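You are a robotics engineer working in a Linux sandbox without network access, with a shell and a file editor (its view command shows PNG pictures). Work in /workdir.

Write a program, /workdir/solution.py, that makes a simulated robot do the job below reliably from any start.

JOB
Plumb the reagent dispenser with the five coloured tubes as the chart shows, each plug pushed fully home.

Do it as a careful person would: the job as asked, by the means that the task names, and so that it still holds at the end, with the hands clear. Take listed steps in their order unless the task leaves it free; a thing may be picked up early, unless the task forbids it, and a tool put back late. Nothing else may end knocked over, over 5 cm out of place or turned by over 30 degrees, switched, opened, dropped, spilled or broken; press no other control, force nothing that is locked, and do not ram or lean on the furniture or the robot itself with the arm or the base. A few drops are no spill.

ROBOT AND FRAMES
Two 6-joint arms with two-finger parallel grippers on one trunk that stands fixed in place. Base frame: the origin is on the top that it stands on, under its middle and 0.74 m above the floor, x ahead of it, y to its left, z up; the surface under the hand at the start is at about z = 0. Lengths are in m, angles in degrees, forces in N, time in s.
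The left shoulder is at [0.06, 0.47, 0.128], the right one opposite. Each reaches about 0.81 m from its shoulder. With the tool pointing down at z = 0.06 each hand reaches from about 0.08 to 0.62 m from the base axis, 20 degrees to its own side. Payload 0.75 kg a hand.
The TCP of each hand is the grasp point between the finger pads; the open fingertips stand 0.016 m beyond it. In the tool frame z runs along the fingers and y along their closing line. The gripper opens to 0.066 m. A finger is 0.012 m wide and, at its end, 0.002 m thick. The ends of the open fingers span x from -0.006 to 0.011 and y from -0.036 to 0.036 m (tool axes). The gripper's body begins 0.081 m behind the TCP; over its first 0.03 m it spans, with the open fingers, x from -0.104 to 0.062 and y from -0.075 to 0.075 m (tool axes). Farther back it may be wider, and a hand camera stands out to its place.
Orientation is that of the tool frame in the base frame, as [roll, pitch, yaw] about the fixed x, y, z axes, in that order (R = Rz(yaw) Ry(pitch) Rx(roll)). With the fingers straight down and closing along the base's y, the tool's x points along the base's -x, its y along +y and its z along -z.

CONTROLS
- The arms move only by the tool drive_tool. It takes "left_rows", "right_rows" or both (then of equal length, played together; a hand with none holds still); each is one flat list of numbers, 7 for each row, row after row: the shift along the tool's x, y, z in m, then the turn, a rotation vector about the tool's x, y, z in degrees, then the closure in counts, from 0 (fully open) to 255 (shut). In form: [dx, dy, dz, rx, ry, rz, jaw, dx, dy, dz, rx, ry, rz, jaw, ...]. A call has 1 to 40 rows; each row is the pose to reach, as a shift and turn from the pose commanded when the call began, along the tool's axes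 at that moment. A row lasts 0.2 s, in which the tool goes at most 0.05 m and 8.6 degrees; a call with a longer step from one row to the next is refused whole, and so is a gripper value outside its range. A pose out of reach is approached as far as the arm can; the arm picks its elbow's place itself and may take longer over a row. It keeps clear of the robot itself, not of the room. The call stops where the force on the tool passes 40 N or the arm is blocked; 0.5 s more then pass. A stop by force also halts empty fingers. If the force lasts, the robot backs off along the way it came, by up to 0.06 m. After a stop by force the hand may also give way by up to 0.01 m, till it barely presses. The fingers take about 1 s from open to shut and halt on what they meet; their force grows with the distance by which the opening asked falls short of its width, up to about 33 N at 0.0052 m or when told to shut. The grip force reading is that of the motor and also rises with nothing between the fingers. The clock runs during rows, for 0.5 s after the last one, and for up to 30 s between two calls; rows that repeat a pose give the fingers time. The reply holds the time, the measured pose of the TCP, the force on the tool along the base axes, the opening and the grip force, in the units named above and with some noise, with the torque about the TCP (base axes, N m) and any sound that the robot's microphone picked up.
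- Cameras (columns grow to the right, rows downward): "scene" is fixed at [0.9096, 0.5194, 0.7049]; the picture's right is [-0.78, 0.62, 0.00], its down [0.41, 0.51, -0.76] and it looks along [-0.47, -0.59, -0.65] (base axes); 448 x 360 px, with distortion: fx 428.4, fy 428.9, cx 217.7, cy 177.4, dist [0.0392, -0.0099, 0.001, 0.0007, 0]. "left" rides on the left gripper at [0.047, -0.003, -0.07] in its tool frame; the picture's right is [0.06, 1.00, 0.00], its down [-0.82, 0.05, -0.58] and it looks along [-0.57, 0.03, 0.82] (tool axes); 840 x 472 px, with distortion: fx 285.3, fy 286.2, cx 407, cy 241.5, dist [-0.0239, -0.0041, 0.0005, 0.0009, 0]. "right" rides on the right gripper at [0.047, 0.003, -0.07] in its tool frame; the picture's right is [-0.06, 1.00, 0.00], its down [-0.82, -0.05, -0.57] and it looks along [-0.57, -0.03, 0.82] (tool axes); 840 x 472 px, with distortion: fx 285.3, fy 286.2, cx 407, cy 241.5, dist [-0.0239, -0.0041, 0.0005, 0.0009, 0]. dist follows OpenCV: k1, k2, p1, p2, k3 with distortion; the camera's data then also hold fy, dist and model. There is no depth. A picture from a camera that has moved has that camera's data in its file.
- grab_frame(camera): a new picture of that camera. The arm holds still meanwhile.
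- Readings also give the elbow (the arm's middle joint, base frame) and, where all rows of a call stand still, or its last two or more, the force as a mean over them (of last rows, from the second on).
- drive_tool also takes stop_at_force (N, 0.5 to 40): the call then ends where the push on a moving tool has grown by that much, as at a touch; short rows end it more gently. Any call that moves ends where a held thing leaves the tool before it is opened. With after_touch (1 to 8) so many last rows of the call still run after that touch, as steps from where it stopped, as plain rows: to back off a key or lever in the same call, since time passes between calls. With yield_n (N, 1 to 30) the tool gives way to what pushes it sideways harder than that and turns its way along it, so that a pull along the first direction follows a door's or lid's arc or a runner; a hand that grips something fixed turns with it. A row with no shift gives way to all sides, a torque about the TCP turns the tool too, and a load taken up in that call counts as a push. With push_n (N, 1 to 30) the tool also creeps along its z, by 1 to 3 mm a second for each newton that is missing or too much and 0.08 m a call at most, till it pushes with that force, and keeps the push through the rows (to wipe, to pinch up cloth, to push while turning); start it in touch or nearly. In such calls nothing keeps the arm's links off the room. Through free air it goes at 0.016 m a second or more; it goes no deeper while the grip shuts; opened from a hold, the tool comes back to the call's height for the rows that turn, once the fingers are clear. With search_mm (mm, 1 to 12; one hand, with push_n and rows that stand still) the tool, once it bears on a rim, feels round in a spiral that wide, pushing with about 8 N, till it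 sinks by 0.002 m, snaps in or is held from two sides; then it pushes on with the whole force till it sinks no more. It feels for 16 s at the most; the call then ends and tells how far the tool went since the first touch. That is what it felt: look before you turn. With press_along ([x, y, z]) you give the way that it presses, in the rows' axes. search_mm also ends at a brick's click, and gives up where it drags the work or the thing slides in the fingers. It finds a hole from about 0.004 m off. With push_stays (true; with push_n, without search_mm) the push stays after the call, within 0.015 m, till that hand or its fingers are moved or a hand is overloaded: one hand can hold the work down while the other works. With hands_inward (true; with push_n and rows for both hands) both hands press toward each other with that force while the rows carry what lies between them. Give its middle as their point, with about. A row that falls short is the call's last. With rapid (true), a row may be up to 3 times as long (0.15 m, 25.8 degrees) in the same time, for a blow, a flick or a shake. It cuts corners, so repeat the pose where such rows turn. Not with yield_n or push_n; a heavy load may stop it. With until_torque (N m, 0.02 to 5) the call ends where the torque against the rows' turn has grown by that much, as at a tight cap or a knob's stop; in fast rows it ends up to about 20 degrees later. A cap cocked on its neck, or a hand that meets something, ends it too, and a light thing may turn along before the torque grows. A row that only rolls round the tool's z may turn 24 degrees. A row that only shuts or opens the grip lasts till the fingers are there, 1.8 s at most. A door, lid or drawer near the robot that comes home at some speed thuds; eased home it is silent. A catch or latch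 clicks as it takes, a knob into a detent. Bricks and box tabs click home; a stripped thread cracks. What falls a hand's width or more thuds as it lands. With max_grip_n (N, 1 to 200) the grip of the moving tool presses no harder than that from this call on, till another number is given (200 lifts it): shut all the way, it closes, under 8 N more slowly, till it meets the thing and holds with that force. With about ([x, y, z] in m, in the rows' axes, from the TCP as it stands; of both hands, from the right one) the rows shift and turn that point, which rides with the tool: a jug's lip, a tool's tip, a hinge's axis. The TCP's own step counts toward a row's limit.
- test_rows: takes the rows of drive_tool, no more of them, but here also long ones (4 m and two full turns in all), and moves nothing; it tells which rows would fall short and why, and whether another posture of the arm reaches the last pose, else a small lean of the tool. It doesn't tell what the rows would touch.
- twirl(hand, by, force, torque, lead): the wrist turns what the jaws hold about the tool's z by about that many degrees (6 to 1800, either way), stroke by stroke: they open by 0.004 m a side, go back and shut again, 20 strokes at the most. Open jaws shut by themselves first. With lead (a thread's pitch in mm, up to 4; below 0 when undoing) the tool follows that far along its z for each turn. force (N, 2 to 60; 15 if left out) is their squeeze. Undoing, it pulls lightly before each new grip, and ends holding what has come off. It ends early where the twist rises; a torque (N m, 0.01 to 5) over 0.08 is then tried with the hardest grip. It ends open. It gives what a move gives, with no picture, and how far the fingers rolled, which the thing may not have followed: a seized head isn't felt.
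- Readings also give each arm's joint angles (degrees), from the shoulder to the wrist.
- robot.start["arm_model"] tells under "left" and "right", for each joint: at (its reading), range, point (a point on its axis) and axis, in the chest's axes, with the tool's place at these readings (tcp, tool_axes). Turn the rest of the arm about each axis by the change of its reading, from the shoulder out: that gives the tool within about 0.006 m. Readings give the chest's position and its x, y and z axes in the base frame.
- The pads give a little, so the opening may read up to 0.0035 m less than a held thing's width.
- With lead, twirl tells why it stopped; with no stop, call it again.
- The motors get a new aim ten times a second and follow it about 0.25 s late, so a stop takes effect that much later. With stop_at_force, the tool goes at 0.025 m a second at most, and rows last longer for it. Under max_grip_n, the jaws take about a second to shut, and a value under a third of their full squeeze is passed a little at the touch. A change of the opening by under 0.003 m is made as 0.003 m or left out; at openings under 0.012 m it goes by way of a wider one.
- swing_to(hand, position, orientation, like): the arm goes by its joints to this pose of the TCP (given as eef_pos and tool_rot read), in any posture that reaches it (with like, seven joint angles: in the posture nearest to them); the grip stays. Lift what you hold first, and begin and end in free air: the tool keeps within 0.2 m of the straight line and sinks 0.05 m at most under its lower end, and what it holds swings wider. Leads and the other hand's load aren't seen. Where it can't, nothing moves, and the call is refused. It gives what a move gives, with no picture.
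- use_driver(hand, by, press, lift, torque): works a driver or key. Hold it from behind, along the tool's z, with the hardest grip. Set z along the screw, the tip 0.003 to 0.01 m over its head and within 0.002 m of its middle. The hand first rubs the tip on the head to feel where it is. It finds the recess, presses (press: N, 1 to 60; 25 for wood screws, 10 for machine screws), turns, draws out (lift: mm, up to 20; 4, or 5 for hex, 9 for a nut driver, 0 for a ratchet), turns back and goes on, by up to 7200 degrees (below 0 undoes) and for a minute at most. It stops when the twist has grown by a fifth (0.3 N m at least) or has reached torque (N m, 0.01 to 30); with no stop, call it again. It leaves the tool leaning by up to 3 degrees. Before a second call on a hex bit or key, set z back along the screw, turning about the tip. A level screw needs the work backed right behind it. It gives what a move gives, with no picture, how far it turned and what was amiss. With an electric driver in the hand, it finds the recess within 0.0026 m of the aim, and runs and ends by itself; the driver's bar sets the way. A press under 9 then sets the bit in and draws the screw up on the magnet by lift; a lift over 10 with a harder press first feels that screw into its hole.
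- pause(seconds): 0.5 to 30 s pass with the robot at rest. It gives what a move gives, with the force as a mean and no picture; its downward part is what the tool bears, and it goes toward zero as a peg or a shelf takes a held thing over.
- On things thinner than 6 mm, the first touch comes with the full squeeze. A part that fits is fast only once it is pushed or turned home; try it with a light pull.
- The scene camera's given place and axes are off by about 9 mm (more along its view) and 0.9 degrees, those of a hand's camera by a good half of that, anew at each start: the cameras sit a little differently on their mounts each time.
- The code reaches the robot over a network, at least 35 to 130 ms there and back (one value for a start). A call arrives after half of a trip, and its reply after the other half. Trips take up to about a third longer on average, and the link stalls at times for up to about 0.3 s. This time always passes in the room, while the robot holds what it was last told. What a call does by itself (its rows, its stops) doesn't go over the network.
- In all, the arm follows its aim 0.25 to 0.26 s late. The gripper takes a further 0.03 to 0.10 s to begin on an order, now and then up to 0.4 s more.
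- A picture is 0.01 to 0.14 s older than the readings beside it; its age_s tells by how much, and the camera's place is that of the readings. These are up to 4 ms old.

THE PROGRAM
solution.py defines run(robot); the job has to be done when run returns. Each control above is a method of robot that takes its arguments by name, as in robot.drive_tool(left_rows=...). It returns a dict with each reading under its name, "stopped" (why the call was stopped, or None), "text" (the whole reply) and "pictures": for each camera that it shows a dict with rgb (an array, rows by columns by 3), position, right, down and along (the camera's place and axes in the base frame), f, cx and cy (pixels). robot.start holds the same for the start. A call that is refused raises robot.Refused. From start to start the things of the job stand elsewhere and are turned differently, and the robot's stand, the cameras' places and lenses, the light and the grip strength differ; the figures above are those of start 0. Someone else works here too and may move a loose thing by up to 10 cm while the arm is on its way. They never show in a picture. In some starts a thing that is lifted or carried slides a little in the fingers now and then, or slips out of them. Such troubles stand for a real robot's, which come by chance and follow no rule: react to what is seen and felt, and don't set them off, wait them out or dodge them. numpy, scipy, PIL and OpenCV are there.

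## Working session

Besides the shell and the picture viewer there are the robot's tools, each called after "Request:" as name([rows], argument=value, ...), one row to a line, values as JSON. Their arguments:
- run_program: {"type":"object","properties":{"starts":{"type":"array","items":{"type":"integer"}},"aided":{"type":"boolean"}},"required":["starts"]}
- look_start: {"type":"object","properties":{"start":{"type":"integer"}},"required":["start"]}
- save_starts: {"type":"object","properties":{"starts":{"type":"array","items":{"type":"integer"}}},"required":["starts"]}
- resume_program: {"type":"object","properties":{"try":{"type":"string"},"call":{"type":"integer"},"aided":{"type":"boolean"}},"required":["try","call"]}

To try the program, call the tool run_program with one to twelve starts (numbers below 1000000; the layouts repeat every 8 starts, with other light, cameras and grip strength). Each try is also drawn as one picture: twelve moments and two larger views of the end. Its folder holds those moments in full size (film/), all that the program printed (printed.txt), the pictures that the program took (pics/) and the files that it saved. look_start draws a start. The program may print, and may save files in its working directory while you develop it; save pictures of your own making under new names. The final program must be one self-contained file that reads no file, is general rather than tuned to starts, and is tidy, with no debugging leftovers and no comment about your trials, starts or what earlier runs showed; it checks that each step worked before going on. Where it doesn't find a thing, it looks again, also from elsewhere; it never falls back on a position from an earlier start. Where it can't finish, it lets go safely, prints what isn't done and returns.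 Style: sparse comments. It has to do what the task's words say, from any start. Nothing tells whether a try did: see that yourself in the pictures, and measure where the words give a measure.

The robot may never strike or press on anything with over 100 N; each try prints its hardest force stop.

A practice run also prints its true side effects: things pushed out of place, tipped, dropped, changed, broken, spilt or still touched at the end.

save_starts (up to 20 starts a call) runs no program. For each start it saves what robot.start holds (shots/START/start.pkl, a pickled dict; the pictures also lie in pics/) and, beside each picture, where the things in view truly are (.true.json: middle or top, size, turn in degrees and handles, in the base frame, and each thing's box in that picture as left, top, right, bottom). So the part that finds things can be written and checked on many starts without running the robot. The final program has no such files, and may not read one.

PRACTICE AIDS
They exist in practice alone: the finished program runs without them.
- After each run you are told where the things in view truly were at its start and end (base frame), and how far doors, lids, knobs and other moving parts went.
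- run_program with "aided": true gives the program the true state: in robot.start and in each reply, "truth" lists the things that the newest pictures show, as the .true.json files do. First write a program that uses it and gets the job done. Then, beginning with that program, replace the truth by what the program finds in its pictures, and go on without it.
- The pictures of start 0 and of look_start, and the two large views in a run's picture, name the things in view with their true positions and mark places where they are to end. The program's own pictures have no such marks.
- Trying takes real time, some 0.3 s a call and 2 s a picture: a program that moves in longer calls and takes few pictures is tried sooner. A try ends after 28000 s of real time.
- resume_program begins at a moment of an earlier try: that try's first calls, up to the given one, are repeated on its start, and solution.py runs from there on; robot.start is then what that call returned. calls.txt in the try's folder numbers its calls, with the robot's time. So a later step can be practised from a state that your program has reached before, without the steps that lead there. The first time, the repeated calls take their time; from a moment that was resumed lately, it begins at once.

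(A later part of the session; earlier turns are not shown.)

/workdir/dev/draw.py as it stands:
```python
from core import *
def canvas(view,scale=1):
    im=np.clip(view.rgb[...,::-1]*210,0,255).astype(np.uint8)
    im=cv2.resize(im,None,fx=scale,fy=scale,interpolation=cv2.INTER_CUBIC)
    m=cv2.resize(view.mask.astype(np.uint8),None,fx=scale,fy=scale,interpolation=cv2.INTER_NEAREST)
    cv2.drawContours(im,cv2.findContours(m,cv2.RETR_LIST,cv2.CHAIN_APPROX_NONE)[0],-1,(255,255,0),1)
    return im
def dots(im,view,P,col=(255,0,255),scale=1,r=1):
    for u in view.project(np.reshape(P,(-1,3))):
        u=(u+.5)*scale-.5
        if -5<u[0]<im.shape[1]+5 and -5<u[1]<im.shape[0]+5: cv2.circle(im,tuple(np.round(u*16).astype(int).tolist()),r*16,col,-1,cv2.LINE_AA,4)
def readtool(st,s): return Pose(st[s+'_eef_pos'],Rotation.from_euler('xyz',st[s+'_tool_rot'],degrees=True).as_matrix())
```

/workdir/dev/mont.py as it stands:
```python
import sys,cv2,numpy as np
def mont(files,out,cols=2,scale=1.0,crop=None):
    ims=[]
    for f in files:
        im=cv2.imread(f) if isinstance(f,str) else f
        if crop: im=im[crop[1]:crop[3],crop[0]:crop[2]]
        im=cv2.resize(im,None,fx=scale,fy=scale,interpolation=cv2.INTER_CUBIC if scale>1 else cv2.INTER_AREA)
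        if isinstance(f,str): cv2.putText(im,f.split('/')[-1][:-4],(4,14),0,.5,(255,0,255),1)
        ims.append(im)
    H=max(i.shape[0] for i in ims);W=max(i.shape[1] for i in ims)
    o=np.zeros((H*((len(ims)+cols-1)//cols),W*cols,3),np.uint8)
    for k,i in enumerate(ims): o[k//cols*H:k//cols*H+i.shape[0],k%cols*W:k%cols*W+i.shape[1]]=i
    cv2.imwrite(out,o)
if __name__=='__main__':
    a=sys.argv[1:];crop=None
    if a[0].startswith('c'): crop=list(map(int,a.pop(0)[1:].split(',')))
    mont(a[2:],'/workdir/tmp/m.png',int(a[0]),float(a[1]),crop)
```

```bash
cd /workdir; sed -n 260,510p src/p9_job.py; cat dev/spy.py dev/full.py dev/r1.py dev/lg.py dev/ed.py dev/core.py
```

```text
        nose = Post((0, 0), NOSE.radius + 0.001, (0, NOSE.z[1] + 0.001))
        fit = sight_port(view, port, self.room.plugged, [part.placed(arm.tool @ arm.held.frame) for part in (body, nose)])
        return fit.frame @ view.pose.inverse()

    def align(self, arm, port, seat):
        """Brings the plug's nose over the bore by eye; returns the seat as the arm's own readings have it."""
        goal = seat
        for _ in range(4):
            arm.settle((goal @ arm.grasp).shifted(HOVER * UP), 0.001, 2)
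            goal = self.locate(arm, port).inverse() @ seat
            miss = arm.tool.step_to((goal @ arm.grasp).shifted(HOVER * UP))
            if norm(miss[:3]) < 0.0035 and norm(miss[3:]) < np.radians(4):
                return goal
        raise Trouble(f"the plug could not be lined up with {port}")

    @staticmethod
    def height(arm, goal):
        return (arm.tool @ arm.held.frame).p[2] - goal.p[2]

    def find_bore(self, arm, port, seat):
        """Feels for the bore with light pushes till the nose is in it; returns the seat as the arm's own readings have it."""
        goal = seat
        for attempt, (ahead, aside) in enumerate(PROBES):
            if attempt % 3 == 0:
                goal = self.align(arm, port, seat)
            home = (goal @ arm.grasp).shifted(goal.R @ [-ahead, aside, 0])
            arm.settle(home.shifted(0.013 * UP), 0.0007, 2)
            arm.press(home.shifted(0.01 * UP), 1)
            arm.press(home.shifted(0.0085 * UP), 4)
            if 0.0082 < self.height(arm, goal) < 0.0102:
                arm.press(home.shifted(0.0075 * UP), 7)
            if self.height(arm, goal) < 0.0082:
                self.inspect(arm)
                if angle(arm.tool.R @ arm.held.axis, -UP) > 14:
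                    raise Trouble("the plug has tipped in the fingers")
                if self.height(arm, goal) < 0.0092:
                    return goal
        raise Trouble(f"the bore of {port} was not found")

    def insert(self, tube, arm, port, seat):
        self.link.heard, tube.place = "", mouth(port) * [0, 1, 0] + [0.06, 0, 0]
        try:
            goal = self.find_bore(arm, port, seat)
        except Trouble:
            arm.slide(arm.tool.shifted(0.02 * UP))
            raise
        self.room.plugged[port], self.unsure[port] = tube.colour, arm
        self.push_home(arm, port, goal)

    def push_home(self, arm, port, goal):
        """Pushes harder and harder till the plug snaps home, lets go and checks by eye."""
        home = goal @ arm.grasp
        home = home.shifted((arm.tool.p - home.p) * [1, 1, 0])
        try:
            for force in FORCES:
                if "snap" not in self.link.heard:
                    arm.press(home.shifted(max(self.height(arm, goal) - 0.003, -0.001) * UP), force)
            arm.press(arm.tool, 0)
        finally:
            self.let_go(arm)
        height, _ = self.examine(arm, port)
        self.withdraw(arm)
        if not ("snap" in self.link.heard if height is None else height < HOME):
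            raise Trouble(f"the plug in {port} is not home")
        del self.unsure[port]

    def examine(self, arm, port):
        """How far the plug in the port is from home (None if unseen), and the correction for the arm's poses."""
        view = arm.look()
        true = view.at(sight_port(view, port, self.room.plugged, []).frame)
        return standing_height(true, port, self.room.plugged[port]), true.pose @ view.pose.inverse()

    def retake(self, tube, arm, port):
        """Grips the plug that is in the port; returns its seat as the arm's own readings have it."""
        seat, _ = self.planner.best_seat(arm, port, grasp_pose(), tube.partner(port), arm.q)
        if not self.room.other(arm).held:
            self.survey.park(self.room.other(arm))
        arm.grip(0.027)
        self.room.go({arm: arm.chain.solve((seat @ grasp_pose()).back(0.04))})
        height, correction = self.examine(arm, port)
        goal = correction.inverse() @ seat
        plug = Plug(tube.colour, goal.shifted(max(height or 0, 0) * UP))
        arm.settle((plug.frame @ grasp_pose()).back(0.015), 0.002, 1)
        arm.settle(plug.frame @ grasp_pose(), tries=2)
        try:
            self.grab(arm, plug)
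        except Trouble:
            if height is None and arm.gap < PLUG_GAP[0]:
                self.forget(port)
            self.let_go(arm)
            raise
        self.link.heard = ""
        return goal

    def forget(self, port):
        del self.room.plugged[port]
        self.unsure.pop(port, None)

    def unplug(self, tube, arm, port):
        goal = self.retake(tube, arm, port)
        self.unsure[port], start = arm, arm.tool
        for force in FORCES:
            arm.press(start.shifted((self.height(arm, goal) + 0.003) * UP), -force)
            if self.height(arm, goal) > 0.008:
                break
        else:
            self.let_go(arm)
            raise Trouble(f"the plug in {port} does not come out")
        self.forget(port)
        arm.slide(start.shifted(0.035 * UP), 0.01)
        self.inspect(arm)

    # ---- the course of the work

    def seated(self, tube):
        return [port for port in tube.ports.values() if port in self.room.plugged]

    def holders(self):
        return [arm for arm in self.arms if arm.held]

    def done(self, tube):
        return all(port in self.room.plugged and port not in self.unsure for port in tube.ports.values())

    def advance(self, tube, stuck):
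        """Does the next step for the tube from whatever state it is in; when `stuck` there, goes a step back instead."""
        seated, holders = self.seated(tube), self.holders()
        unsure = [port for port in seated if port in self.unsure]
        if unsure:
            arm, port = self.unsure[unsure[0]], unsure[0]
            if stuck:
                self.unplug(tube, arm, port)
            else:
                self.push_home(arm, port, self.retake(tube, arm, port))
        elif seated and holders:
            arm, port = holders[0], tube.partner(seated[0])
            self.give_way(tube, self.room.other(arm))
            if stuck or not self.planner.suits(arm, arm.grasp, port, seated[0]):
                self.lay_down(tube, arm)
            else:
                self.insert(tube, arm, port, self.follow_on(tube, arm, port))
        elif seated:
            if stuck:
                self.unplug(tube, tube.arm_for(seated[0]), seated[0])
            else:
                self.pick(tube, tube.partner(seated[0]))
        elif len(holders) == 2:
            unfit = [arm for arm, port in tube.ports.items() if not self.planner.suits(arm, arm.grasp, port, tube.partner(port))]
            if unfit or stuck:
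                self.lay_down(tube, max(unfit or holders, key=lambda arm: arm.tool.p[2]))
            else:
                self.insert(tube, *next(iter(tube.ports.items())), self.carry(tube))
        elif holders:
            if stuck:
                self.lay_down(tube, holders[0])
            else:
                self.catch(tube, holders[0])
        else:
            self.pick(tube)

    def recover(self):
        """Notes which hands have lost their plugs, and opens them."""
        self.room.hanging = []
        for arm in self.arms:
            if arm.jaw == 255 and not (arm.held and arm.gap > PLUG_GAP[0]):
                with contextlib.suppress(Trouble):
                    arm.grip(OPEN)

    def plumb(self, tube):
        failures = collections.Counter()
        for _ in range(24):
            if self.done(tube):
                break
            state = len(self.seated(tube)), len(self.holders()), len(self.unsure)
            stuck = failures[state] >= 2
            try:
                self.advance(tube, stuck)
                failures[state] = 0
            except Trouble as trouble:
                print(f"{tube.colour} tube: {trouble}")
                failures[state] = 0 if stuck else failures[state] + 1
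                self.recover()
        self.clear_hands(tube)

    def clear_hands(self, tube):
        for arm in self.holders():
            try:
                self.lay_down(tube, arm)
            except Trouble:
                with contextlib.suppress(Trouble):
                    arm.grip(OPEN)
        for arm in self.arms + self.arms:
            with contextlib.suppress(Trouble):
                self.give_way(tube, arm)

    def trace(self):
        """Learns anew where the fitted tubes run."""
        for tube in self.tubes:
            self.room.thicket.drop(tube.colour)
            if len(self.seated(tube)) == 2:
                self.room.thicket.span(tube.colour, [seat_frame(port, 0).out(TAIL) for port in self.seated(tube)], tube.between_tails)
        with contextlib.suppress(Trouble):
            self.survey.trace()

    def check_ports(self):
        """Marks as unsure the plugs that aren't seen to be home."""
        for port, height in self.survey.gauge().items():
            if height is not None and height > HOME:
                self.unsure[port] = next(tube.arm_for(port) for tube in self.tubes if port in tube.ports.values())

    def prepare(self):
        for last in (False, False, True):
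            try:
                wanted = self.survey.begin()
                break
            except Trouble:
                if last:
                    raise
        plugs, stacked = self.survey.find_tubes()
        self.tubes = [Tube(colour, ports, plugs[colour]) for colour, ports in self.planner.schedule(wanted, stacked)]

    def work(self):
        self.prepare()
        for _ in range(3):
            for tube in self.tubes:
                if not self.done(tube):
                    self.plumb(tube)
                    self.trace()
            self.check_ports()
            if all(self.done(tube) for tube in self.tubes):
                return


def run(robot):
    job = Job(robot)
    try:
        job.work()
    except Trouble as trouble:
        print(f"Stopped: {trouble}")
    for tube in job.tubes[:1]:
        job.clear_hands(tube)
    missing = [colour for colour in COLOURS if not any(tube.colour == colour and job.done(tube) for tube in job.tubes)]
    print(f"Not plumbed: {', '.join(missing)}" if missing else "All five tubes are plumbed.")
from rec import *
import re
VERB=[1]
def truth(job,col):
    return [((np.array(t['centre'])-Rec.F).round(3).tolist(),t['yaw'],t['tilt']) for t in job.link.readings.get('truth',[]) if t['name']==col+' plug']
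def P_(*a,**k): print(*a,**k,file=Rec.log,flush=True)
def spy():
    Rec.ims=[]; Rec.log=open('log.txt','w'); Rec.presses=[]
    if hasattr(Job,'_spied'): return
    Job._spied=1
    f0=core.follow_plug; i0=Job.inspect; s0=Job.spot_hanging; l0=Job.locate; p0=core.sight_port; h0=core.standing_height; pr0=Arm.press; a0=Job.advance
    def follow_plug(plug,view):
        r=f0(plug,view)
        if r is None: Rec.ims.append(label(crop(view,plug.frame.p,[plug.frame],100,2),f'lost {view.n}')); return r
        P_(' follow',view.n,(plug.frame.step_to(r.frame)*D6).round(1),'tilt',round(angle(r.axis,-UP))); return r
    ra0=core.refine_any_roll
    def refine_any_roll(*a): f=ra0(*a); Rec.shares.append(round(f.share,2)); return f
    core.refine_any_roll=refine_any_roll; Rec.shares=[]
    sc0=Planner.schedule
    def schedule(self,wanted,stacked): r=sc0(self,wanted,stacked); P_('stacked',stacked,[(c,{a.side[0]:p for a,p in ps.items()}) for c,ps in r]); return r
    Planner.schedule=schedule
    def inspect(arm):
        Rec.shares=[]; h=arm.held.frame; v=i0(arm); g=arm.grasp; P_(' held',arm.side[0],v.n,'gap',arm.gap,'pad',(g.out(PAD)*1e3).round(1),'lean',angle(g.R[:,2],UP).round(1),'chg',round(norm(h.p-arm.held.frame.p)*1e3,1),angle(h.R[:,2],arm.held.axis).round(1),*Rec.shares)
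        return v
    def spot(self,tube,c,place,near):
        p=s0(self,tube,c,place,near); o=self.room.other(c); H=o.tool@o.held.frame; w=self.planner.grasps(c,p,near=near)
        P_(' hanging want',place.round(3),'at',p.frame.p.round(3),'held',o.side[0],H.p.round(3),H.R[:,2].round(2),'tilt',round(angle(p.axis,-UP)),'cost',w and round(w[0][0],1))
        return p
    def sight_port(view,port,plugged,screens):
        f=p0(view,port,plugged,screens); Rec.last=(view,f,screens,plugged); return f
    def locate(self,arm,port):
        fix=l0(self,arm,port); v,f,sc,pl=Rec.last; P=fix@arm.tool@arm.held.frame; tip=P.out(NOSE.z[1]*UP)-mouth(port); d=level(heading(f.frame.R[:,2]))
        P_(' port',port,'hd',round(heading(P.R[:,2]-fix.R@arm.tool.R[:,2])),'fix',(v.pose.step_to(f.frame)*D6).round(1),f.found,round(f.share,2),'tip',(np.array([tip@d,tip@np.cross(UP,d),tip[2]])*1e3).round(1),'tilt',angle(P.R[:,2],-UP).round(1))
        w=v.at(f.frame); im=canvas(w,3)
        for g in dispenser_edges(w.pose.p,pl,[s.placed(fix) for s in sc]): dots(im,w,g.points,(0,255,0),3)
        for g in plug_edges(P.into(w.pose.p),arm.held.colour,True): dots(im,w,P.out(g.points),(255,0,255),3)
        u=(w.project(mouth(port)+.008*UP)*3).astype(int).clip(0,[2500,1400]); Rec.ims.append(label(cv2.copyMakeBorder(im,300,300,300,300,0)[u[1]+100:u[1]+500,u[0]+100:u[0]+500][::-1,::-1].copy(),f'{port} {v.n}'))
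        return fix
    def standing_height(view,port,colour):
        r=h0(view,port,colour); s=seat_frame(port,0).p; tr=[round((t[0][2]-s[2])*1e3,1) for t in truth(Rec.job,colour) if norm(t[0]-s)<.012]
        P_(' home',port,view.n,r and round(r*1e3,1),'true',[float(x) for x in tr],f'd{norm(s-view.pose.p)*100:.0f} e{90-angle(view.pose.p-s,UP):.0f}'); Rec.homes.append(r and round(r*1e3,1))
        if r is None or r>.0015: Rec.ims.append(label(crop(view,mouth(port),[seat_frame(port,0)],100,2)[::-1,::-1].copy(),f'home {view.n}'))
        return r
    def press(self,pose,force):
        n=len(self.link.heard); pr0(self,pose,force); P=self.tool@self.held.frame; port=min(PORTS,key=lambda p:abs(PORTS[p][0]-P.p[1])); P_(f' [{force}N',round((P.p[2]-seat_frame(port,0).p[2])*1e3,1),self.link.heard[n+7:]+']',end='')
        if force==1: Rec.presses.append(port)
    def advance(self,tube,stuck):
        check(self); P_(f'\n## call {Rec.calls} t={self.link.readings["time"]:.0f} cpu={time.process_time()-Rec.t0:.0f}',tube.colour,'seated',self.seated(tube),'held',[a.side[0] for a in self.holders()],'unsure',list(self.unsure),'STUCK'*stuck)
        try: a0(self,tube,stuck)
        except Trouble as e:
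            P_('\n TROUBLE',Rec.calls,e,truth(self,tube.colour),[l.split(', in ')[-1] for l in traceback.format_exc().splitlines() if 'src/p' in l]); print(f'@{Rec.calls}',end=' '); raise
    t0=Survey.trace; g0=Survey.gauge; go0=core.follow
    def trace(self):
        n=Rec.pics; c=time.process_time(); t0(self); P_('\n traced',list(range(n+1,Rec.pics+1)),{k:len(v) for k,v in self.room.thicket.cells.items()},'cpu',round(time.process_time()-c))
        Rec.orthos.append(ortho(self.room.thicket.cells)); mont.mont(Rec.orthos[-6:],'o.png',3,.7)
    def gauge(self):
        n=Rec.pics; r=g0(self); P_('\n gauged',Rec.pics-n,{k:v and round(float(v)*1e3,1) for k,v in r.items()}); print('gauge',Rec.pics-n,[v and round(float(v)*1e3,1) for v in r.values()]); return r
    def follow(arms,path,pace=.035):
        room=Rec.job.room; p=dense(np.concatenate([[[a.q for a in arms]],path]),3.)
        for k,a in enumerate(arms):
            b=room.brush(a,p[:,k],0); d=np.sum(b*norm(np.gradient(room.spheres(a,p[:,k])[0],axis=0)))
            if d>1e-4: P_(f' <drag {a.side[0]} c{Rec.calls} {d*1e6:.0f} deepest {b.max()*1e3:.0f}>',end='')
        go0(arms,path,pace)
    j0=Job.__init__
    def init(self,robot): j0(self,robot); Rec.job=self
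    Job.__init__=init
    Survey.trace=trace; Survey.gauge=gauge; core.follow=follow; Rec.orthos=[]
    Rec.homes=[]
    core.standing_height=standing_height; Arm.press=press; Job.advance=advance
    core.follow_plug=follow_plug; Job.inspect=staticmethod(inspect); Job.spot_hanging=spot; Job.locate=locate; core.sight_port=sight_port
def label(im,t): cv2.putText(im,t,(4,24),0,.8,(0,255,255),2); return im
def frame_of(shot): return np.array([.125,.05,0]) if shot%8 in(1,6,7) else np.array([.375,0,0])
def resume(robot,d,n):
    shot=int(d.split('start')[1]); patch(robot,f'/workdir/runs/{d}/start.pkl',n); spy(); link=Link(robot); job=load(f'/workdir/runs/{d}/state{n}.pkl',link); Rec.F=frame_of(shot); Rec.job=job; return upgrade(job,d)
def fresh(robot):
    pickle.dump(dict(robot.start),open('start.pkl','wb')); patch(robot); spy(); Rec.F=frame_of(int(os.getcwd().split('start')[1]))
def finish(cols=6,s=.6):
    if Rec.ims: mont.mont(Rec.ims[-30:],'m.png',cols,s)
    import collections; print('calls',Rec.calls,'cpu',round(time.process_time()-Rec.t0),'pecks',list(collections.Counter(Rec.presses).values()),'homes',[float(h) if h is not None else h for h in Rec.homes])
class Dummy:
    def __init__(s,r): s.readings=r; s.heard=''
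def off(d,n):
    d=glob.glob(f'/workdir/runs/{d}*')[0]; r=pickle.load(open(f'{d}/read{n}.pkl','rb')); return upgrade(load(f'{d}/state{n}.pkl',Dummy(r)),os.path.basename(d))
def check(job):
    fv=[a.finger_views for a in job.arms]; job.room.thicket.field=None
    for a in job.arms: a.finger_views=[None]*4
    save(job); pickle.dump({k:v for k,v in job.link.readings.items() if k!='pictures'},open(f'read{Rec.calls}.pkl','wb'))
    for a,f in zip(job.arms,fv): a.finger_views=f
def brief(r,a):
    s=a.side; return f"t={r['time']} stop={r['stopped']} F={r[s+'_wrist_force']} w={r[s+'_width']} "+' '.join(l for l in r['text'].split('\n') if not l.startswith(('left','right','chest','time')))

def upgrade(job,d):
    if not hasattr(job.room,'thicket'):
        job.room.thicket=Thicket(); L=pickle.load(open(f'/workdir/runs/{d}/looks.pkl','rb'))
        for a in job.arms: a.wide_view=oldview(f'/workdir/runs/{d}',[e['n'] for e in L if e['side']==a.side and e['gap']>.06][0])
        for t in job.tubes: t.between_tails=t.length-.07
    return job
BGR={'red':(0,0,255),'yellow':(0,200,220),'blue':(255,60,0),'green':(0,160,0),'orange':(0,120,255)}
def ortho(clouds,arms=()):
    im=np.full((2*340,760,3),255,np.uint8)
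    def px(p,k): return (int(400+p[1]*1000),int(170+p[0]*1000)) if k==0 else (int(400+p[1]*1000),int(670-p[2]*1000))
    for k in (0,1):
        for b in (PLATE,VALVE,PUMP,RACK,NOZZLE_HEAD): cv2.rectangle(im,px(b.lo,k),px(b.hi,k),(160,160,160),1)
        for port in PORTS: cv2.circle(im,px(mouth(port),k),8,(100,100,100),1)
        for c,P in clouds.items():
            for p in P: cv2.circle(im,px(p,k),2,BGR[c],-1)
        for C,R in arms:
            for p,r in zip(C,R): cv2.circle(im,px(p,k),int(r*1000),(200,0,200),1)
    return im
from spy import *
def run(robot):
    fresh(robot)
    try: core.run(robot)
    except Exception: print(traceback.format_exc()[-900:])
    finish()
from spy import *
def run(robot):
    job=resume(robot,'029_start3',274)
    try:
        job.trace(); job.plumb(job.tubes[-1]); job.trace(); job.check_ports(); print(job.unsure); job.clear_hands(job.tubes[0])
    except Exception: print(traceback.format_exc()[-900:])
    check(job); finish()
import sys,re,glob
d=glob.glob(f'/workdir/runs/{sys.argv[1]}*')[0]; a,b=int(sys.argv[2]),int(sys.argv[3]); on=False
for l in open(d+'/log.txt'):
    m=re.match(r'## call (\d+)',l)
    if m: on=a<=int(m[1])<=b
    if on and l.strip():
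        l=re.sub(r'\s+',' ',l).replace('[ ','[').replace(' ]',']').replace("'",'').replace('advance, ','')
        print(l[:250])
def sub(f,a,b,n=1):
    f='/workdir/'+f; s=open(f).read(); assert s.count(a)>=1,(f,a); assert n==0 or s.count(a)==n,(f,a,s.count(a)); open(f,'w').write(s.replace(a,b))
def cut(f,a,b=None,new=''):
    f='/workdir/'+f; s=open(f).read(); i=s.index(a); j=s.index(b,i) if b else len(s); open(f,'w').write(s[:i]+new+s[j:])
G,M,V,PL,A,R,S,PN,J=('src/p1_geom.py','src/p2_model.py','src/p3_vision.py','src/p4_plugs.py','src/p5_arm.py','src/p6_room.py','src/p7_survey.py','src/p8_plan.py','src/p9_job.py')
import glob
for _f in sorted(glob.glob('/workdir/src/p*.py')): exec(compile(open(_f).read(),_f,'exec'),globals())
np.set_printoptions(precision=4,suppress=True,linewidth=170)
import pickle,json,time
```

```bash
cd /workdir/dev; cat rec.py; ls ../runs | tail -12; ls ../runs/031_start13 | head -20; python lg.py 031_start13 0 700 | cut -c1-200 | head -150
```

```text
"""dev harness: logs looks, saves state at checkpoints"""
from draw import *
import mont,os,traceback,core
D6=np.array([1e3,1e3,1e3,57.3,57.3,57.3])
class Rec:
    calls=0; looks=[]; t0=time.process_time()
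def patch(robot,shot=None,calls=0):
    Rec.calls=calls; Rec.looks=[]; Rec.pics=0
    if shot is not None:
        if robot.start.get('pictures'): open('skip','w')
        z=pickle.load(open(shot,'rb')); pickle.dump(z,open('start.pkl','wb')); robot.start['pictures']=z['pictures']; robot.start['arm_model']=z['arm_model']
    if hasattr(Link,'_call'): return
    Link._call=Link.call; Arm._look=Arm.look
    def call(self,name,**k):
        Rec.calls+=1; Rec.pics+=name=='grab_frame'; return self._call(name,**k)
    def look(self):
        v=self._look(); v.n=Rec.pics; v.side=self.side
        Rec.looks.append(dict(n=Rec.pics,call=Rec.calls,side=self.side,pose=v.pose,mount=self.mount,gap=self.gap,q=self.q,truth=self.link.readings.get('truth'))); pickle.dump(Rec.looks,open('looks.pkl','wb')); return v
    Link.call=call; Arm.look=look
class P(pickle.Pickler):
    def persistent_id(self,o):
        if isinstance(o,Link): return ('link',)
        if isinstance(o,View): return ('view',getattr(o,'dir',os.getcwd()),getattr(o,'n',None),getattr(o,'side',None),o.pose.p.tolist(),o.pose.R.tolist(),np.packbits(o.mask).tobytes()) if hasattr(o,'n') else ('none',)
def save(obj,name=None): P(open(name or f'state{Rec.calls}.pkl','wb')).dump(obj)
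def picture(d,n,side):
    fs=sorted((x for x in glob.glob(d+'/pics/*.png') if '/000_' not in x),key=lambda x:int(os.path.basename(x).split('_')[0]))
    if os.path.exists(d+'/skip'): fs=fs[1:]
    f=fs[n-1][:-4]; assert f.endswith(side),(f,side); j=json.load(open(f+'.json')); j=j.get('camera',j); j['rgb']=cv2.imread(f+'.png')[...,::-1]; return j
def load(f,link=None):
    class U(pickle.Unpickler):
        def persistent_load(self,i):
            if i[0]=='link': return link
            if i[0]=='none': return None
            v=View(picture(*i[1:4])); v.dir,v.n,v.side=i[1:4]; v.pose=Pose(i[4],i[5]); v.mask=np.unpackbits(np.frombuffer(i[6],np.uint8)).reshape(v.mask.shape)>0; return v
    return U(open(f,'rb')).load()
def oldview(d,n):
    e=[e for e in pickle.load(open(d+'/looks.pkl','rb')) if e['n']==n][0]; v=View(picture(d,n,e['side'])); v.pose=e['pose']; mask_fingers(v,e['mount'],e['gap'],2); v.e=e; return v
def crop(v,P,frames=(),half=90,scale=3):
    im=canvas(v,scale)
    for f in frames: dots(im,v,f.out(np.r_[hexagon(BODY_HALF),hexagon(-BODY_HALF),[[0,0,NOSE.z[1]],[0,0,SLEEVE.z[0]]]]),scale=scale)
    u=(v.project(P)*scale).astype(int).clip(0,[im.shape[1],im.shape[0]]); h=half*scale
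    return cv2.copyMakeBorder(im,h,h,h,h,0)[u[1]:u[1]+2*h,u[0]:u[0]+2*h].copy()
024_start8
025_start3
025_start8
026_start3
027_start3
028_start3
029_start1
029_start3
030_start3
031_start12
031_start13
031_start8
calls.txt
film
film.png
log.txt
looks.pkl
m.png
o.png
pics
printed.txt
read1011.pkl
read1034.pkl
read1036.pkl
read1060.pkl
read1063.pkl
read1075.pkl
read1093.pkl
read1096.pkl
read111.pkl
read1114.pkl
read1116.pkl
## call 33 t=69 cpu=37 blue seated [] held [] unsure [] 
 follow 17 [0.5 0.8 0.2 0.1 0.7 -0.3] tilt 90 
 follow 18 [-0.2 -0.1 0.2 -0.1 0.2 -0.] tilt 90 
 held l 19 gap 0.0148 pad [-0.6 0. -0.8] lean 54.2 chg 0.7 1.2 0.86 
## call 48 t=111 cpu=38 blue seated [] held [l] unsure [] 
 hanging want [0.11 -0.09 0.07] at [0.133 -0.082 0.08] held l [0.115 -0.11 0.362] [0.1 -0.34 0.93] tilt 14 cost 0.4 
 follow 22 [-0.6 1.7 -0.7 -0.9 0.4 -0.6] tilt 14 
 follow 23 [-0.3 -1. 0.5 -0.7 0.1 0.9] tilt 14 
 held l 24 gap 0.0148 pad [-0.8 0. -1.] lean 54.2 chg 0.2 0.1 0.78 
 held r 25 gap 0.0148 pad [-1.8 -0.1 -1.1] lean 52.5 chg 1.5 0.4 0.91 
## call 65 t=134 cpu=41 blue seated [] held [l, r] unsure [] 
 held l 26 gap 0.0148 pad [-1.3 0. -0.5] lean 51.7 chg 0.6 2.5 0.82 
 port valve 1 hd 80 fix [-1. -0.6 -0. 0.4 0.3 -0.3] 36 0.62 tip [0.4 -2.4 3.2] tilt 2.1 
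 [1N 10.9] [4N 8.9] [7N 6.6] held l 27 gap 0.0148 pad [-1.3 0. -0.5] lean 50.7 chg 0.1 1.0 0.81 
 [8N 5.7] [11N 1.6 snap] [0N 1.5] home valve 1 28 1.3 true [-0.6] d12 e20 
## call 82 t=159 cpu=43 blue seated [valve 1] held [r] unsure [] 
 held r 29 gap 0.0148 pad [-2.1 -0.2 -1.1] lean 51.5 chg 0.3 1.0 0.78 
 port bottle C hd -80 fix [0.8 -0.3 -0.3 -0.1 0.1 0.2] 38 0.55 tip [-0.2 -1.4 4.4] tilt 1.0 
 [1N 10.5] [4N 8.3] held r 30 gap 0.0148 pad [-2. -0.2 -1.1] lean 51.1 chg 0.0 0.4 0.72 
 [8N 5.1] [11N 1.2 snap] [0N 1.6] home bottle C 31 1.0 true [-0.6] d13 e21 
 traced [32, 33, 34, 35] {blue: 812} cpu 4 
## call 111 t=203 cpu=48 orange seated [] held [] unsure [] 
 follow 38 [0.8 -0.9 0.5 1.5 1.5 0.1] tilt 90 
 follow 39 [-0.1 -0.4 0.2 -0.1 0.2 0.3] tilt 90 
 held r 40 gap 0.0148 pad [1. -0.1 -1.5] lean 51.4 chg 2.1 1.6 0.9 
## call 126 t=220 cpu=50 orange seated [] held [r] unsure [] 
 hanging want [0.11 0.12 0.07] at [0.134 0.114 0.072] held r [0.113 0.145 0.356] [0.11 0.39 0.91] tilt 14 cost 4.0 
 hanging want [0.11 0.12 0.07] at [0.11 0.128 0.073] held r [0.087 0.153 0.354] [0.12 0.39 0.92] tilt 16 cost 3.1 
 follow 45 [-2.9 -1.5 -1.4 1.1 1.5 -4.4] tilt 14 
 follow 46 [-0. 0.5 0. -1.2 0.8 -1.4] tilt 13 
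 held l 47 gap 0.0129 pad [0.8 0.1 -0.8] lean 52.4 chg 0.7 0.7 0.81 
 held r 48 gap 0.0148 pad [1. -0.1 -1.7] lean 51.1 chg 0.2 0.5 0.8 
## call 148 t=258 cpu=55 orange seated [] held [l, r] unsure [] 
 held l 49 gap 0.0129 pad [-0.1 0.1 -0.8] lean 60.0 chg 1.0 7.6 0.63 
 port nozzle hd 75 fix [0.2 -0.7 -0.5 0.1 0.5 -0.3] 19 0.53 tip [-3.7 0.4 4.3] tilt 7.8 
 held l 50 gap 0.0129 pad [0.8 0.1 -0.8] lean 52.8 chg 1.1 7.2 0.78 
 port nozzle hd 75 fix [0.1 -1.4 -1.5 -0.1 0.4 -0.3] 23 0.55 tip [4.2 0.7 4.3] tilt 7.3 
 held l 51 gap 0.0129 pad [0. -0. -0.7] lean 59.4 chg 0.9 6.5 0.6 
 port nozzle hd 75 fix [0.3 -0.9 -0.3 0.2 0.4 -0.3] 19 0.54 tip [-4.5 0.5 4.4] tilt 6.5 
 held l 52 gap 0.0129 pad [0.7 0. -0.8] lean 54.1 chg 0.8 5.2 0.74 
 port nozzle hd 75 fix [-0.3 -1.3 -1.5 -0.1 0.4 -0.3] 24 0.57 tip [3.8 -0.2 3.3] tilt 5.5 
 TROUBLE 161 the plug could not be lined up with nozzle [([0.0, 0.22, 0.148], -76.0, 3), ([0.0, 0.141, 0.11], -100.0, 2)] [insert, find_bore, align] 
## call 161 t=275 cpu=57 orange seated [] held [l, r] unsure [] 
 held l 53 gap 0.0129 pad [0.5 0.1 -0.7] lean 52.9 chg 0.2 1.2 0.67 
 port nozzle hd 75 fix [-0.1 -1.5 -1.7 -0. 0.4 -0.2] 21 0.54 tip [2.2 -0.3 3.6] tilt 1.5 
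 [1N 11.4] [4N 9.4] held l 54 gap 0.0129 pad [-0.2 0.1 -0.8] lean 61.0 chg 0.7 8.0 0.65 
 [8N 5.2] [11N 4.8] [14N 1.3 snap] [0N 1.4] home nozzle 55 0.2 true [-0.6] d12 e10 
## call 178 t=294 cpu=58 orange seated [nozzle] held [r] unsure [] 
 held r 56 gap 0.0148 pad [0.6 -0.2 -1.2] lean 52.5 chg 0.6 1.5 0.91 
 port pump OUT hd -101 fix [-0.1 0. -0. -0.1 -0.2 0.1] 37 0.73 tip [-0.9 -1.5 3.5] tilt 1.5 
 [1N 10.5] [4N 7.8] held r 57 gap 0.0148 pad [0.5 -0.2 -1.2] lean 51.5 chg 0.1 1.0 0.81 
 [8N 5.2] [11N 0.5 snap] [0N 0.8] home pump OUT 58 1.0 true [-0.6] d13 e21 
 traced [59, 60, 61, 62, 63] {blue: 652, orange: 531} cpu 4 
## call 211 t=365 cpu=65 red seated [] held [] unsure [] 
 follow 66 [-0. -0.3 0.5 1.9 1. 1.1] tilt 90 
 follow 67 [0.1 -0. 0.2 -0. 0.2 0.2] tilt 90 
 held r 68 gap 0.0148 pad [-0.9 -0.1 -0.6] lean 53.4 chg 0.4 0.5 0.94 
## call 227 t=386 cpu=67 red seated [] held [r] unsure [] 
 hanging want [0.11 -0.06 0.07] at [0.104 -0.068 0.057] held r [0.096 -0.019 0.486] [-0.23 0.68 0.7] tilt 4 cost 0.5 
 follow 71 [-0.1 4.3 1.5 -1.5 1.8 -31.9] tilt 3 
 follow 72 [-0.3 1.1 0.2 -1.5 -0.2 -0.3] tilt 2 
 held l 73 gap 0.0129 pad [-2.7 0. -1.8] lean 51.7 chg 1.3 1.6 0.83 
 held r 74 gap 0.0148 pad [-1. -0.1 -0.7] lean 53.7 chg 0.1 0.3 0.86 
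## call 244 t=409 cpu=69 red seated [] held [l, r] unsure [] 
 held l 75 gap 0.0129 pad [-3.2 0.1 -1.7] lean 51.8 chg 0.5 0.6 0.73 
 port valve 2 hd 91 fix [-1. -0.6 0.3 0.3 0.3 -0.3] 43 0.81 tip [0.2 -1.9 4.9] tilt 0.8 
 [1N 10.9] [4N 7.5] held l 76 gap 0.0129 pad [-3.7 0.1 -1.5] lean 51.9 chg 0.6 0.1 0.59 
 [8N 5.7] [11N 1.5 snap] [0N 1.6] home valve 2 77 1.2 true [-0.6] d12 e20 
## call 259 t=431 cpu=71 red seated [valve 2] held [r] unsure [] 
 held r 78 gap 0.0148 pad [-1.8 -0.2 -0.4] lean 52.2 chg 0.9 1.6 0.71 
 port bottle A hd -90 fix [0.5 -0.4 -0.2 -0.1 -0.1 0.1] 45 0.65 tip [-0.6 -1.2 5.4] tilt 1.3 
 [1N 10.3] [4N 8.5] [7N 6.5] held r 79 gap 0.0148 pad [-0.2 -0.1 -0.6] lean 49.8 chg 1.7 2.4 0.71 
 [8N 5.6] [11N 1.4 snap] [0N 1.6] home bottle A 80 1.3 true [-0.6] d13 e23 
 traced [81, 82, 83, 84, 85, 86, 87] {blue: 602, orange: 629, red: 916} cpu 7 
## call 296 t=515 cpu=82 green seated [] held [] unsure [] 
 follow 90 [-0.4 0.1 -0.4 0.6 0.7 1.3] tilt 90 
 follow 91 [0.1 -0.1 0.2 0.4 -0.1 0.2] tilt 90 
 held r 92 gap 0.0148 pad [1.6 -0. -3.6] lean 103.6 chg 0.6 1.8 0.85 
## call 312 t=541 cpu=83 green seated [] held [r] unsure [] 
 hanging want [0.17 0.06 0.07] at [0.159 0.049 0.104] held r [0.097 0.04 0.309] [-0.97 -0.22 0.05] tilt 13 cost 1.0 
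 follow 95 [0.2 0.4 0.5 -1.9 1.4 -8.8] tilt 15 
 follow 96 [1.1 -1.7 4. 0.7 -2.7 -12.6] tilt 12 
 held l 97 gap 0.0148 pad [-1.6 -0. -3.] lean 53.5 chg 2.0 0.8 0.84 
 held r 98 gap 0.0148 pad [1.9 -0.1 -3.4] lean 103.8 chg 0.3 0.3 0.79 
## call 328 t=568 cpu=87 green seated [] held [l, r] unsure [] 
 <drag r c328 660 deepest 8> 
## call 331 t=578 cpu=89 green seated [] held [l] unsure [] 
 hanging want [0.17 0.06 0.07] at [0.188 0.08 0.097] held l [0.218 0.126 0.307] [0.59 0.8 -0.01] tilt 20 cost 3.6 
 hanging want [0.11 0.06 0.07] at [0.112 0.061 0.069] held l [0.138 0.105 0.281] [0.6 0.8 -0.02] tilt 33 cost 3.2 
 <drag r c346 6880 deepest 26> 
 TROUBLE 349 the plug is no longer where it was [([0.139, 0.105, 0.283], 145.0, 90), ([0.103, 0.08, 0.084], 176.0, 21)] [catch, close_in] 
## call 349 t=634 cpu=97 green seated [] held [l] unsure [] 
 hanging want [0.11 0.06 0.07] at [0.121 0.076 0.099] held l [0.158 0.125 0.308] [0.6 0.8 -0.02] tilt 35 cost 3.4 
 <drag r c357 2235 deepest 12> follow 106 [2.5 1.9 -1.4 1.1 -12.1 0.5] tilt 27 
 follow 107 [0.3 -0.3 0.2 1.9 1.1 3.1] tilt 26 
 held l 108 gap 0.0148 pad [-1. -0. -3.4] lean 55.4 chg 0.6 2.0 0.75 
 held r 109 gap 0.0144 pad [0.9 -0.1 6.1] lean 71.5 chg 8.1 1.3 0.87 
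## call 367 t=664 cpu=103 green seated [] held [l, r] unsure [] 
## call 369 t=668 cpu=103 green seated [] held [l] unsure [] 
 hanging want [0.11 0.06 0.07] at [0.126 0.079 0.105] held l [0.153 0.124 0.306] [0.57 0.82 -0.] tilt 38 cost 4.9 
 hanging want [0.11 0.06 0.07] at [0.102 0.056 0.063] held l [0.136 0.103 0.27] [0.57 0.82 -0.] tilt 29 cost 2.9 
 follow 114 [-3. 6.5 -6.1 0. -9.4 -13.9] tilt 23 
 follow 115 [-7.8 25. -18.4 -4.7 -2.3 -9.4] tilt 26 
 TROUBLE 391 the fingers did not close on the plug [([0.137, 0.102, 0.268], 145.0, 90), ([0.071, 0.141, 0.06], -120.0, 18)] [catch, close_in, grab] 
## call 392 t=721 cpu=110 green seated [] held [l] unsure [] 
 hanging want [0.11 0.06 0.07] at [0.124 0.103 0.083] held l [0.155 0.126 0.309] [0.57 0.82 -0.01] tilt 22 cost 3.6 
 hanging want [0.11 0.06 0.07] at [0.102 0.058 0.075] held l [0.14 0.081 0.295] [0.57 0.82 -0.01] tilt 54 cost 6.6 
 hanging want [0.14 0.06 0.07] at [0.142 0.059 0.067] held l [0.18 0.084 0.289] [0.56 0.83 -0.01] tilt 22 cost 3.5 
 <drag r c412 124 deepest 6> follow 122 [1.9 -0.8 0.6 -5.9 -8. -26.7] tilt 25 
 follow 123 [9.6 12.5 -3. -4.2 -13.1 7.1] tilt 28 
 held l 124 gap 0.0148 pad [-1.2 -0. -3.3] lean 55.0 chg 0.2 0.4 0.85 
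 held r 125 gap 0.0141 pad [-4.5 -0. -2.7] lean 55.7 chg 6.7 4.2 0.77 
## call 422 t=803 cpu=124 green seated [] held [l, r] unsure [] 
 held l 126 gap 0.0148 pad [-1.7 0. -3.3] lean 56.1 chg 0.5 1.1 0.88 
 port valve OUT hd 35 fix [-0.9 -0.5 0.3 0.3 -0.4 -0.4] 41 0.82 tip [-1.1 -1.4 1.7] tilt 1.8 
 [1N 9.0] [4N 7.5] held l 127 gap 0.0148 pad [-1.7 0. -3.3] lean 55.5 chg 0.0 0.5 0.75 
 [8N 5.8] [11N 1.3 snap] [0N 1.4] home valve OUT 128 0.9 true [-0.6] d12 e17 
 <drag l c438 160 deepest 8> 
## call 439 t=842 cpu=140 green seated [valve OUT] held [r] unsure [] 
 <drag l c439 569 deepest 10> held r 129 gap 0.0141 pad [-4.4 -0. -2.6] lean 54.2 chg 0.1 1.5 0.77 
 port pump IN hd -145 fix [0.6 -0.5 -0.3 0.2 0.1 0.] 33 0.65 tip [1.5 0.7 4.8] tilt 1.8 
 [1N 10.5] [4N 8.1] held r 130 gap 0.0141 pad [-4.1 -0.1 -2.5] lean 51.4 chg 0.4 2.9 0.68 
 [8N 4.7] [11N 0.6 snap] [0N 0.8] home pump IN 131 1.0 true [-0.6] d12 e23 
 <drag r c456 393 deepest 8> 
 traced [132, 133, 134, 135, 136, 137] {blue: 646, orange: 747, red: 463, green: 538} cpu 6 
## call 472 t=912 cpu=150 yellow seated [] held [] unsure [] 
 follow 140 [0. 0.1 0. 0.2 1.4 -0.1] tilt 90 
 <drag r c480 230 deepest 13> follow 141 [0.2 0.4 0.1 0.1 0. -0.2] tilt 90 
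 <drag r c482 423 deepest 13> <drag r c485 508 deepest 13> held r 142 gap 0.0148 pad [-0.3 -0. -1.4] lean 91.1 chg 1.2 1.4 0.84 
## call 487 t=938 cpu=153 yellow seated [] held [r] unsure [] 
 hanging want [0.14 -0.06 0.07] at [0.165 -0.053 0.054] held r [0.139 -0.14 0.43] [-0.03 -1. -0.01] tilt 5 cost 4.4 
 hanging want [0.11 -0.09 0.1] at [0.103 -0.094 0.097] held r [0.084 -0.177 0.477] [-0.03 -1. -0.01] tilt 2 cost 0.7 
 follow 147 [0.5 -1.4 -0.5 -1.3 -1.9 2.7] tilt 4 
 follow 148 [-0.2 1.3 0.5 -1.5 -0.1 0.2] tilt 4 
 held l 149 gap 0.0141 pad [-1.4 0.1 -1.9] lean 51.9 chg 1.7 1.1 0.91 
 held r 150 gap 0.0148 pad [-0.6 -0. -1.6] lean 91.2 chg 0.3 0.1 0.88 
## call 509 t=976 cpu=160 yellow seated [] held [l, r] unsure [] 
## call 512 t=984 cpu=160 yellow seated [] held [l] unsure [] 
 hanging want [0.14 0.06 0.07] at [0.204 0.021 0.012] held l [0.084 0.019 0.438] [-0.78 -0.6 0.17] tilt 38 cost 8.5 
 hanging want [0.14 0.06 0.07] at [0.084 0.069 0.156] held l [0.02 0.059 0.526] [-0.78 -0.6 0.16] tilt 22 cost 1.3 
 follow 155 [1.3 1. -1.2 0.2 1.1 5.3] tilt 21 
 follow 156 [-0.2 -0.2 0.1 -1. 1.6 -0.5] tilt 22 
 held l 157 gap 0.0137 pad [-1. 0.2 -2.2] lean 54.6 chg 0.4 2.7 0.77 
 held r 158 gap 0.0148 pad [-0.8 -0.1 -0.1] lean 53.1 chg 1.0 0.4 0.92 
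## call 538 t=1026 cpu=167 yellow seated [] held [l, r] unsure [] 
## call 541 t=1036 cpu=168 yellow seated [] held [r] unsure [] 
 hanging want [0.14 -0.06 0.07] at [0.173 -0.051 0.105] held r [0.188 -0.123 0.429] [0.6 -0.8 -0.] tilt 75 cost 7.2 
 hanging want [0.17 -0.03 0.1] at [0.167 -0.031 0.097] held r [0.183 -0.1 0.423] [0.6 -0.8 -0.] tilt 80 cost 7.2 
 hanging want [0.14 -0.06 0.07] at [0.143 -0.055 0.07] held r [0.137 -0.13 0.396] [0.38 -0.92 -0.01] tilt 77 cost 7.6 
 follow 165 [-0.8 2.1 1.2 -2.1 -22.9 5.6] tilt 77 
```

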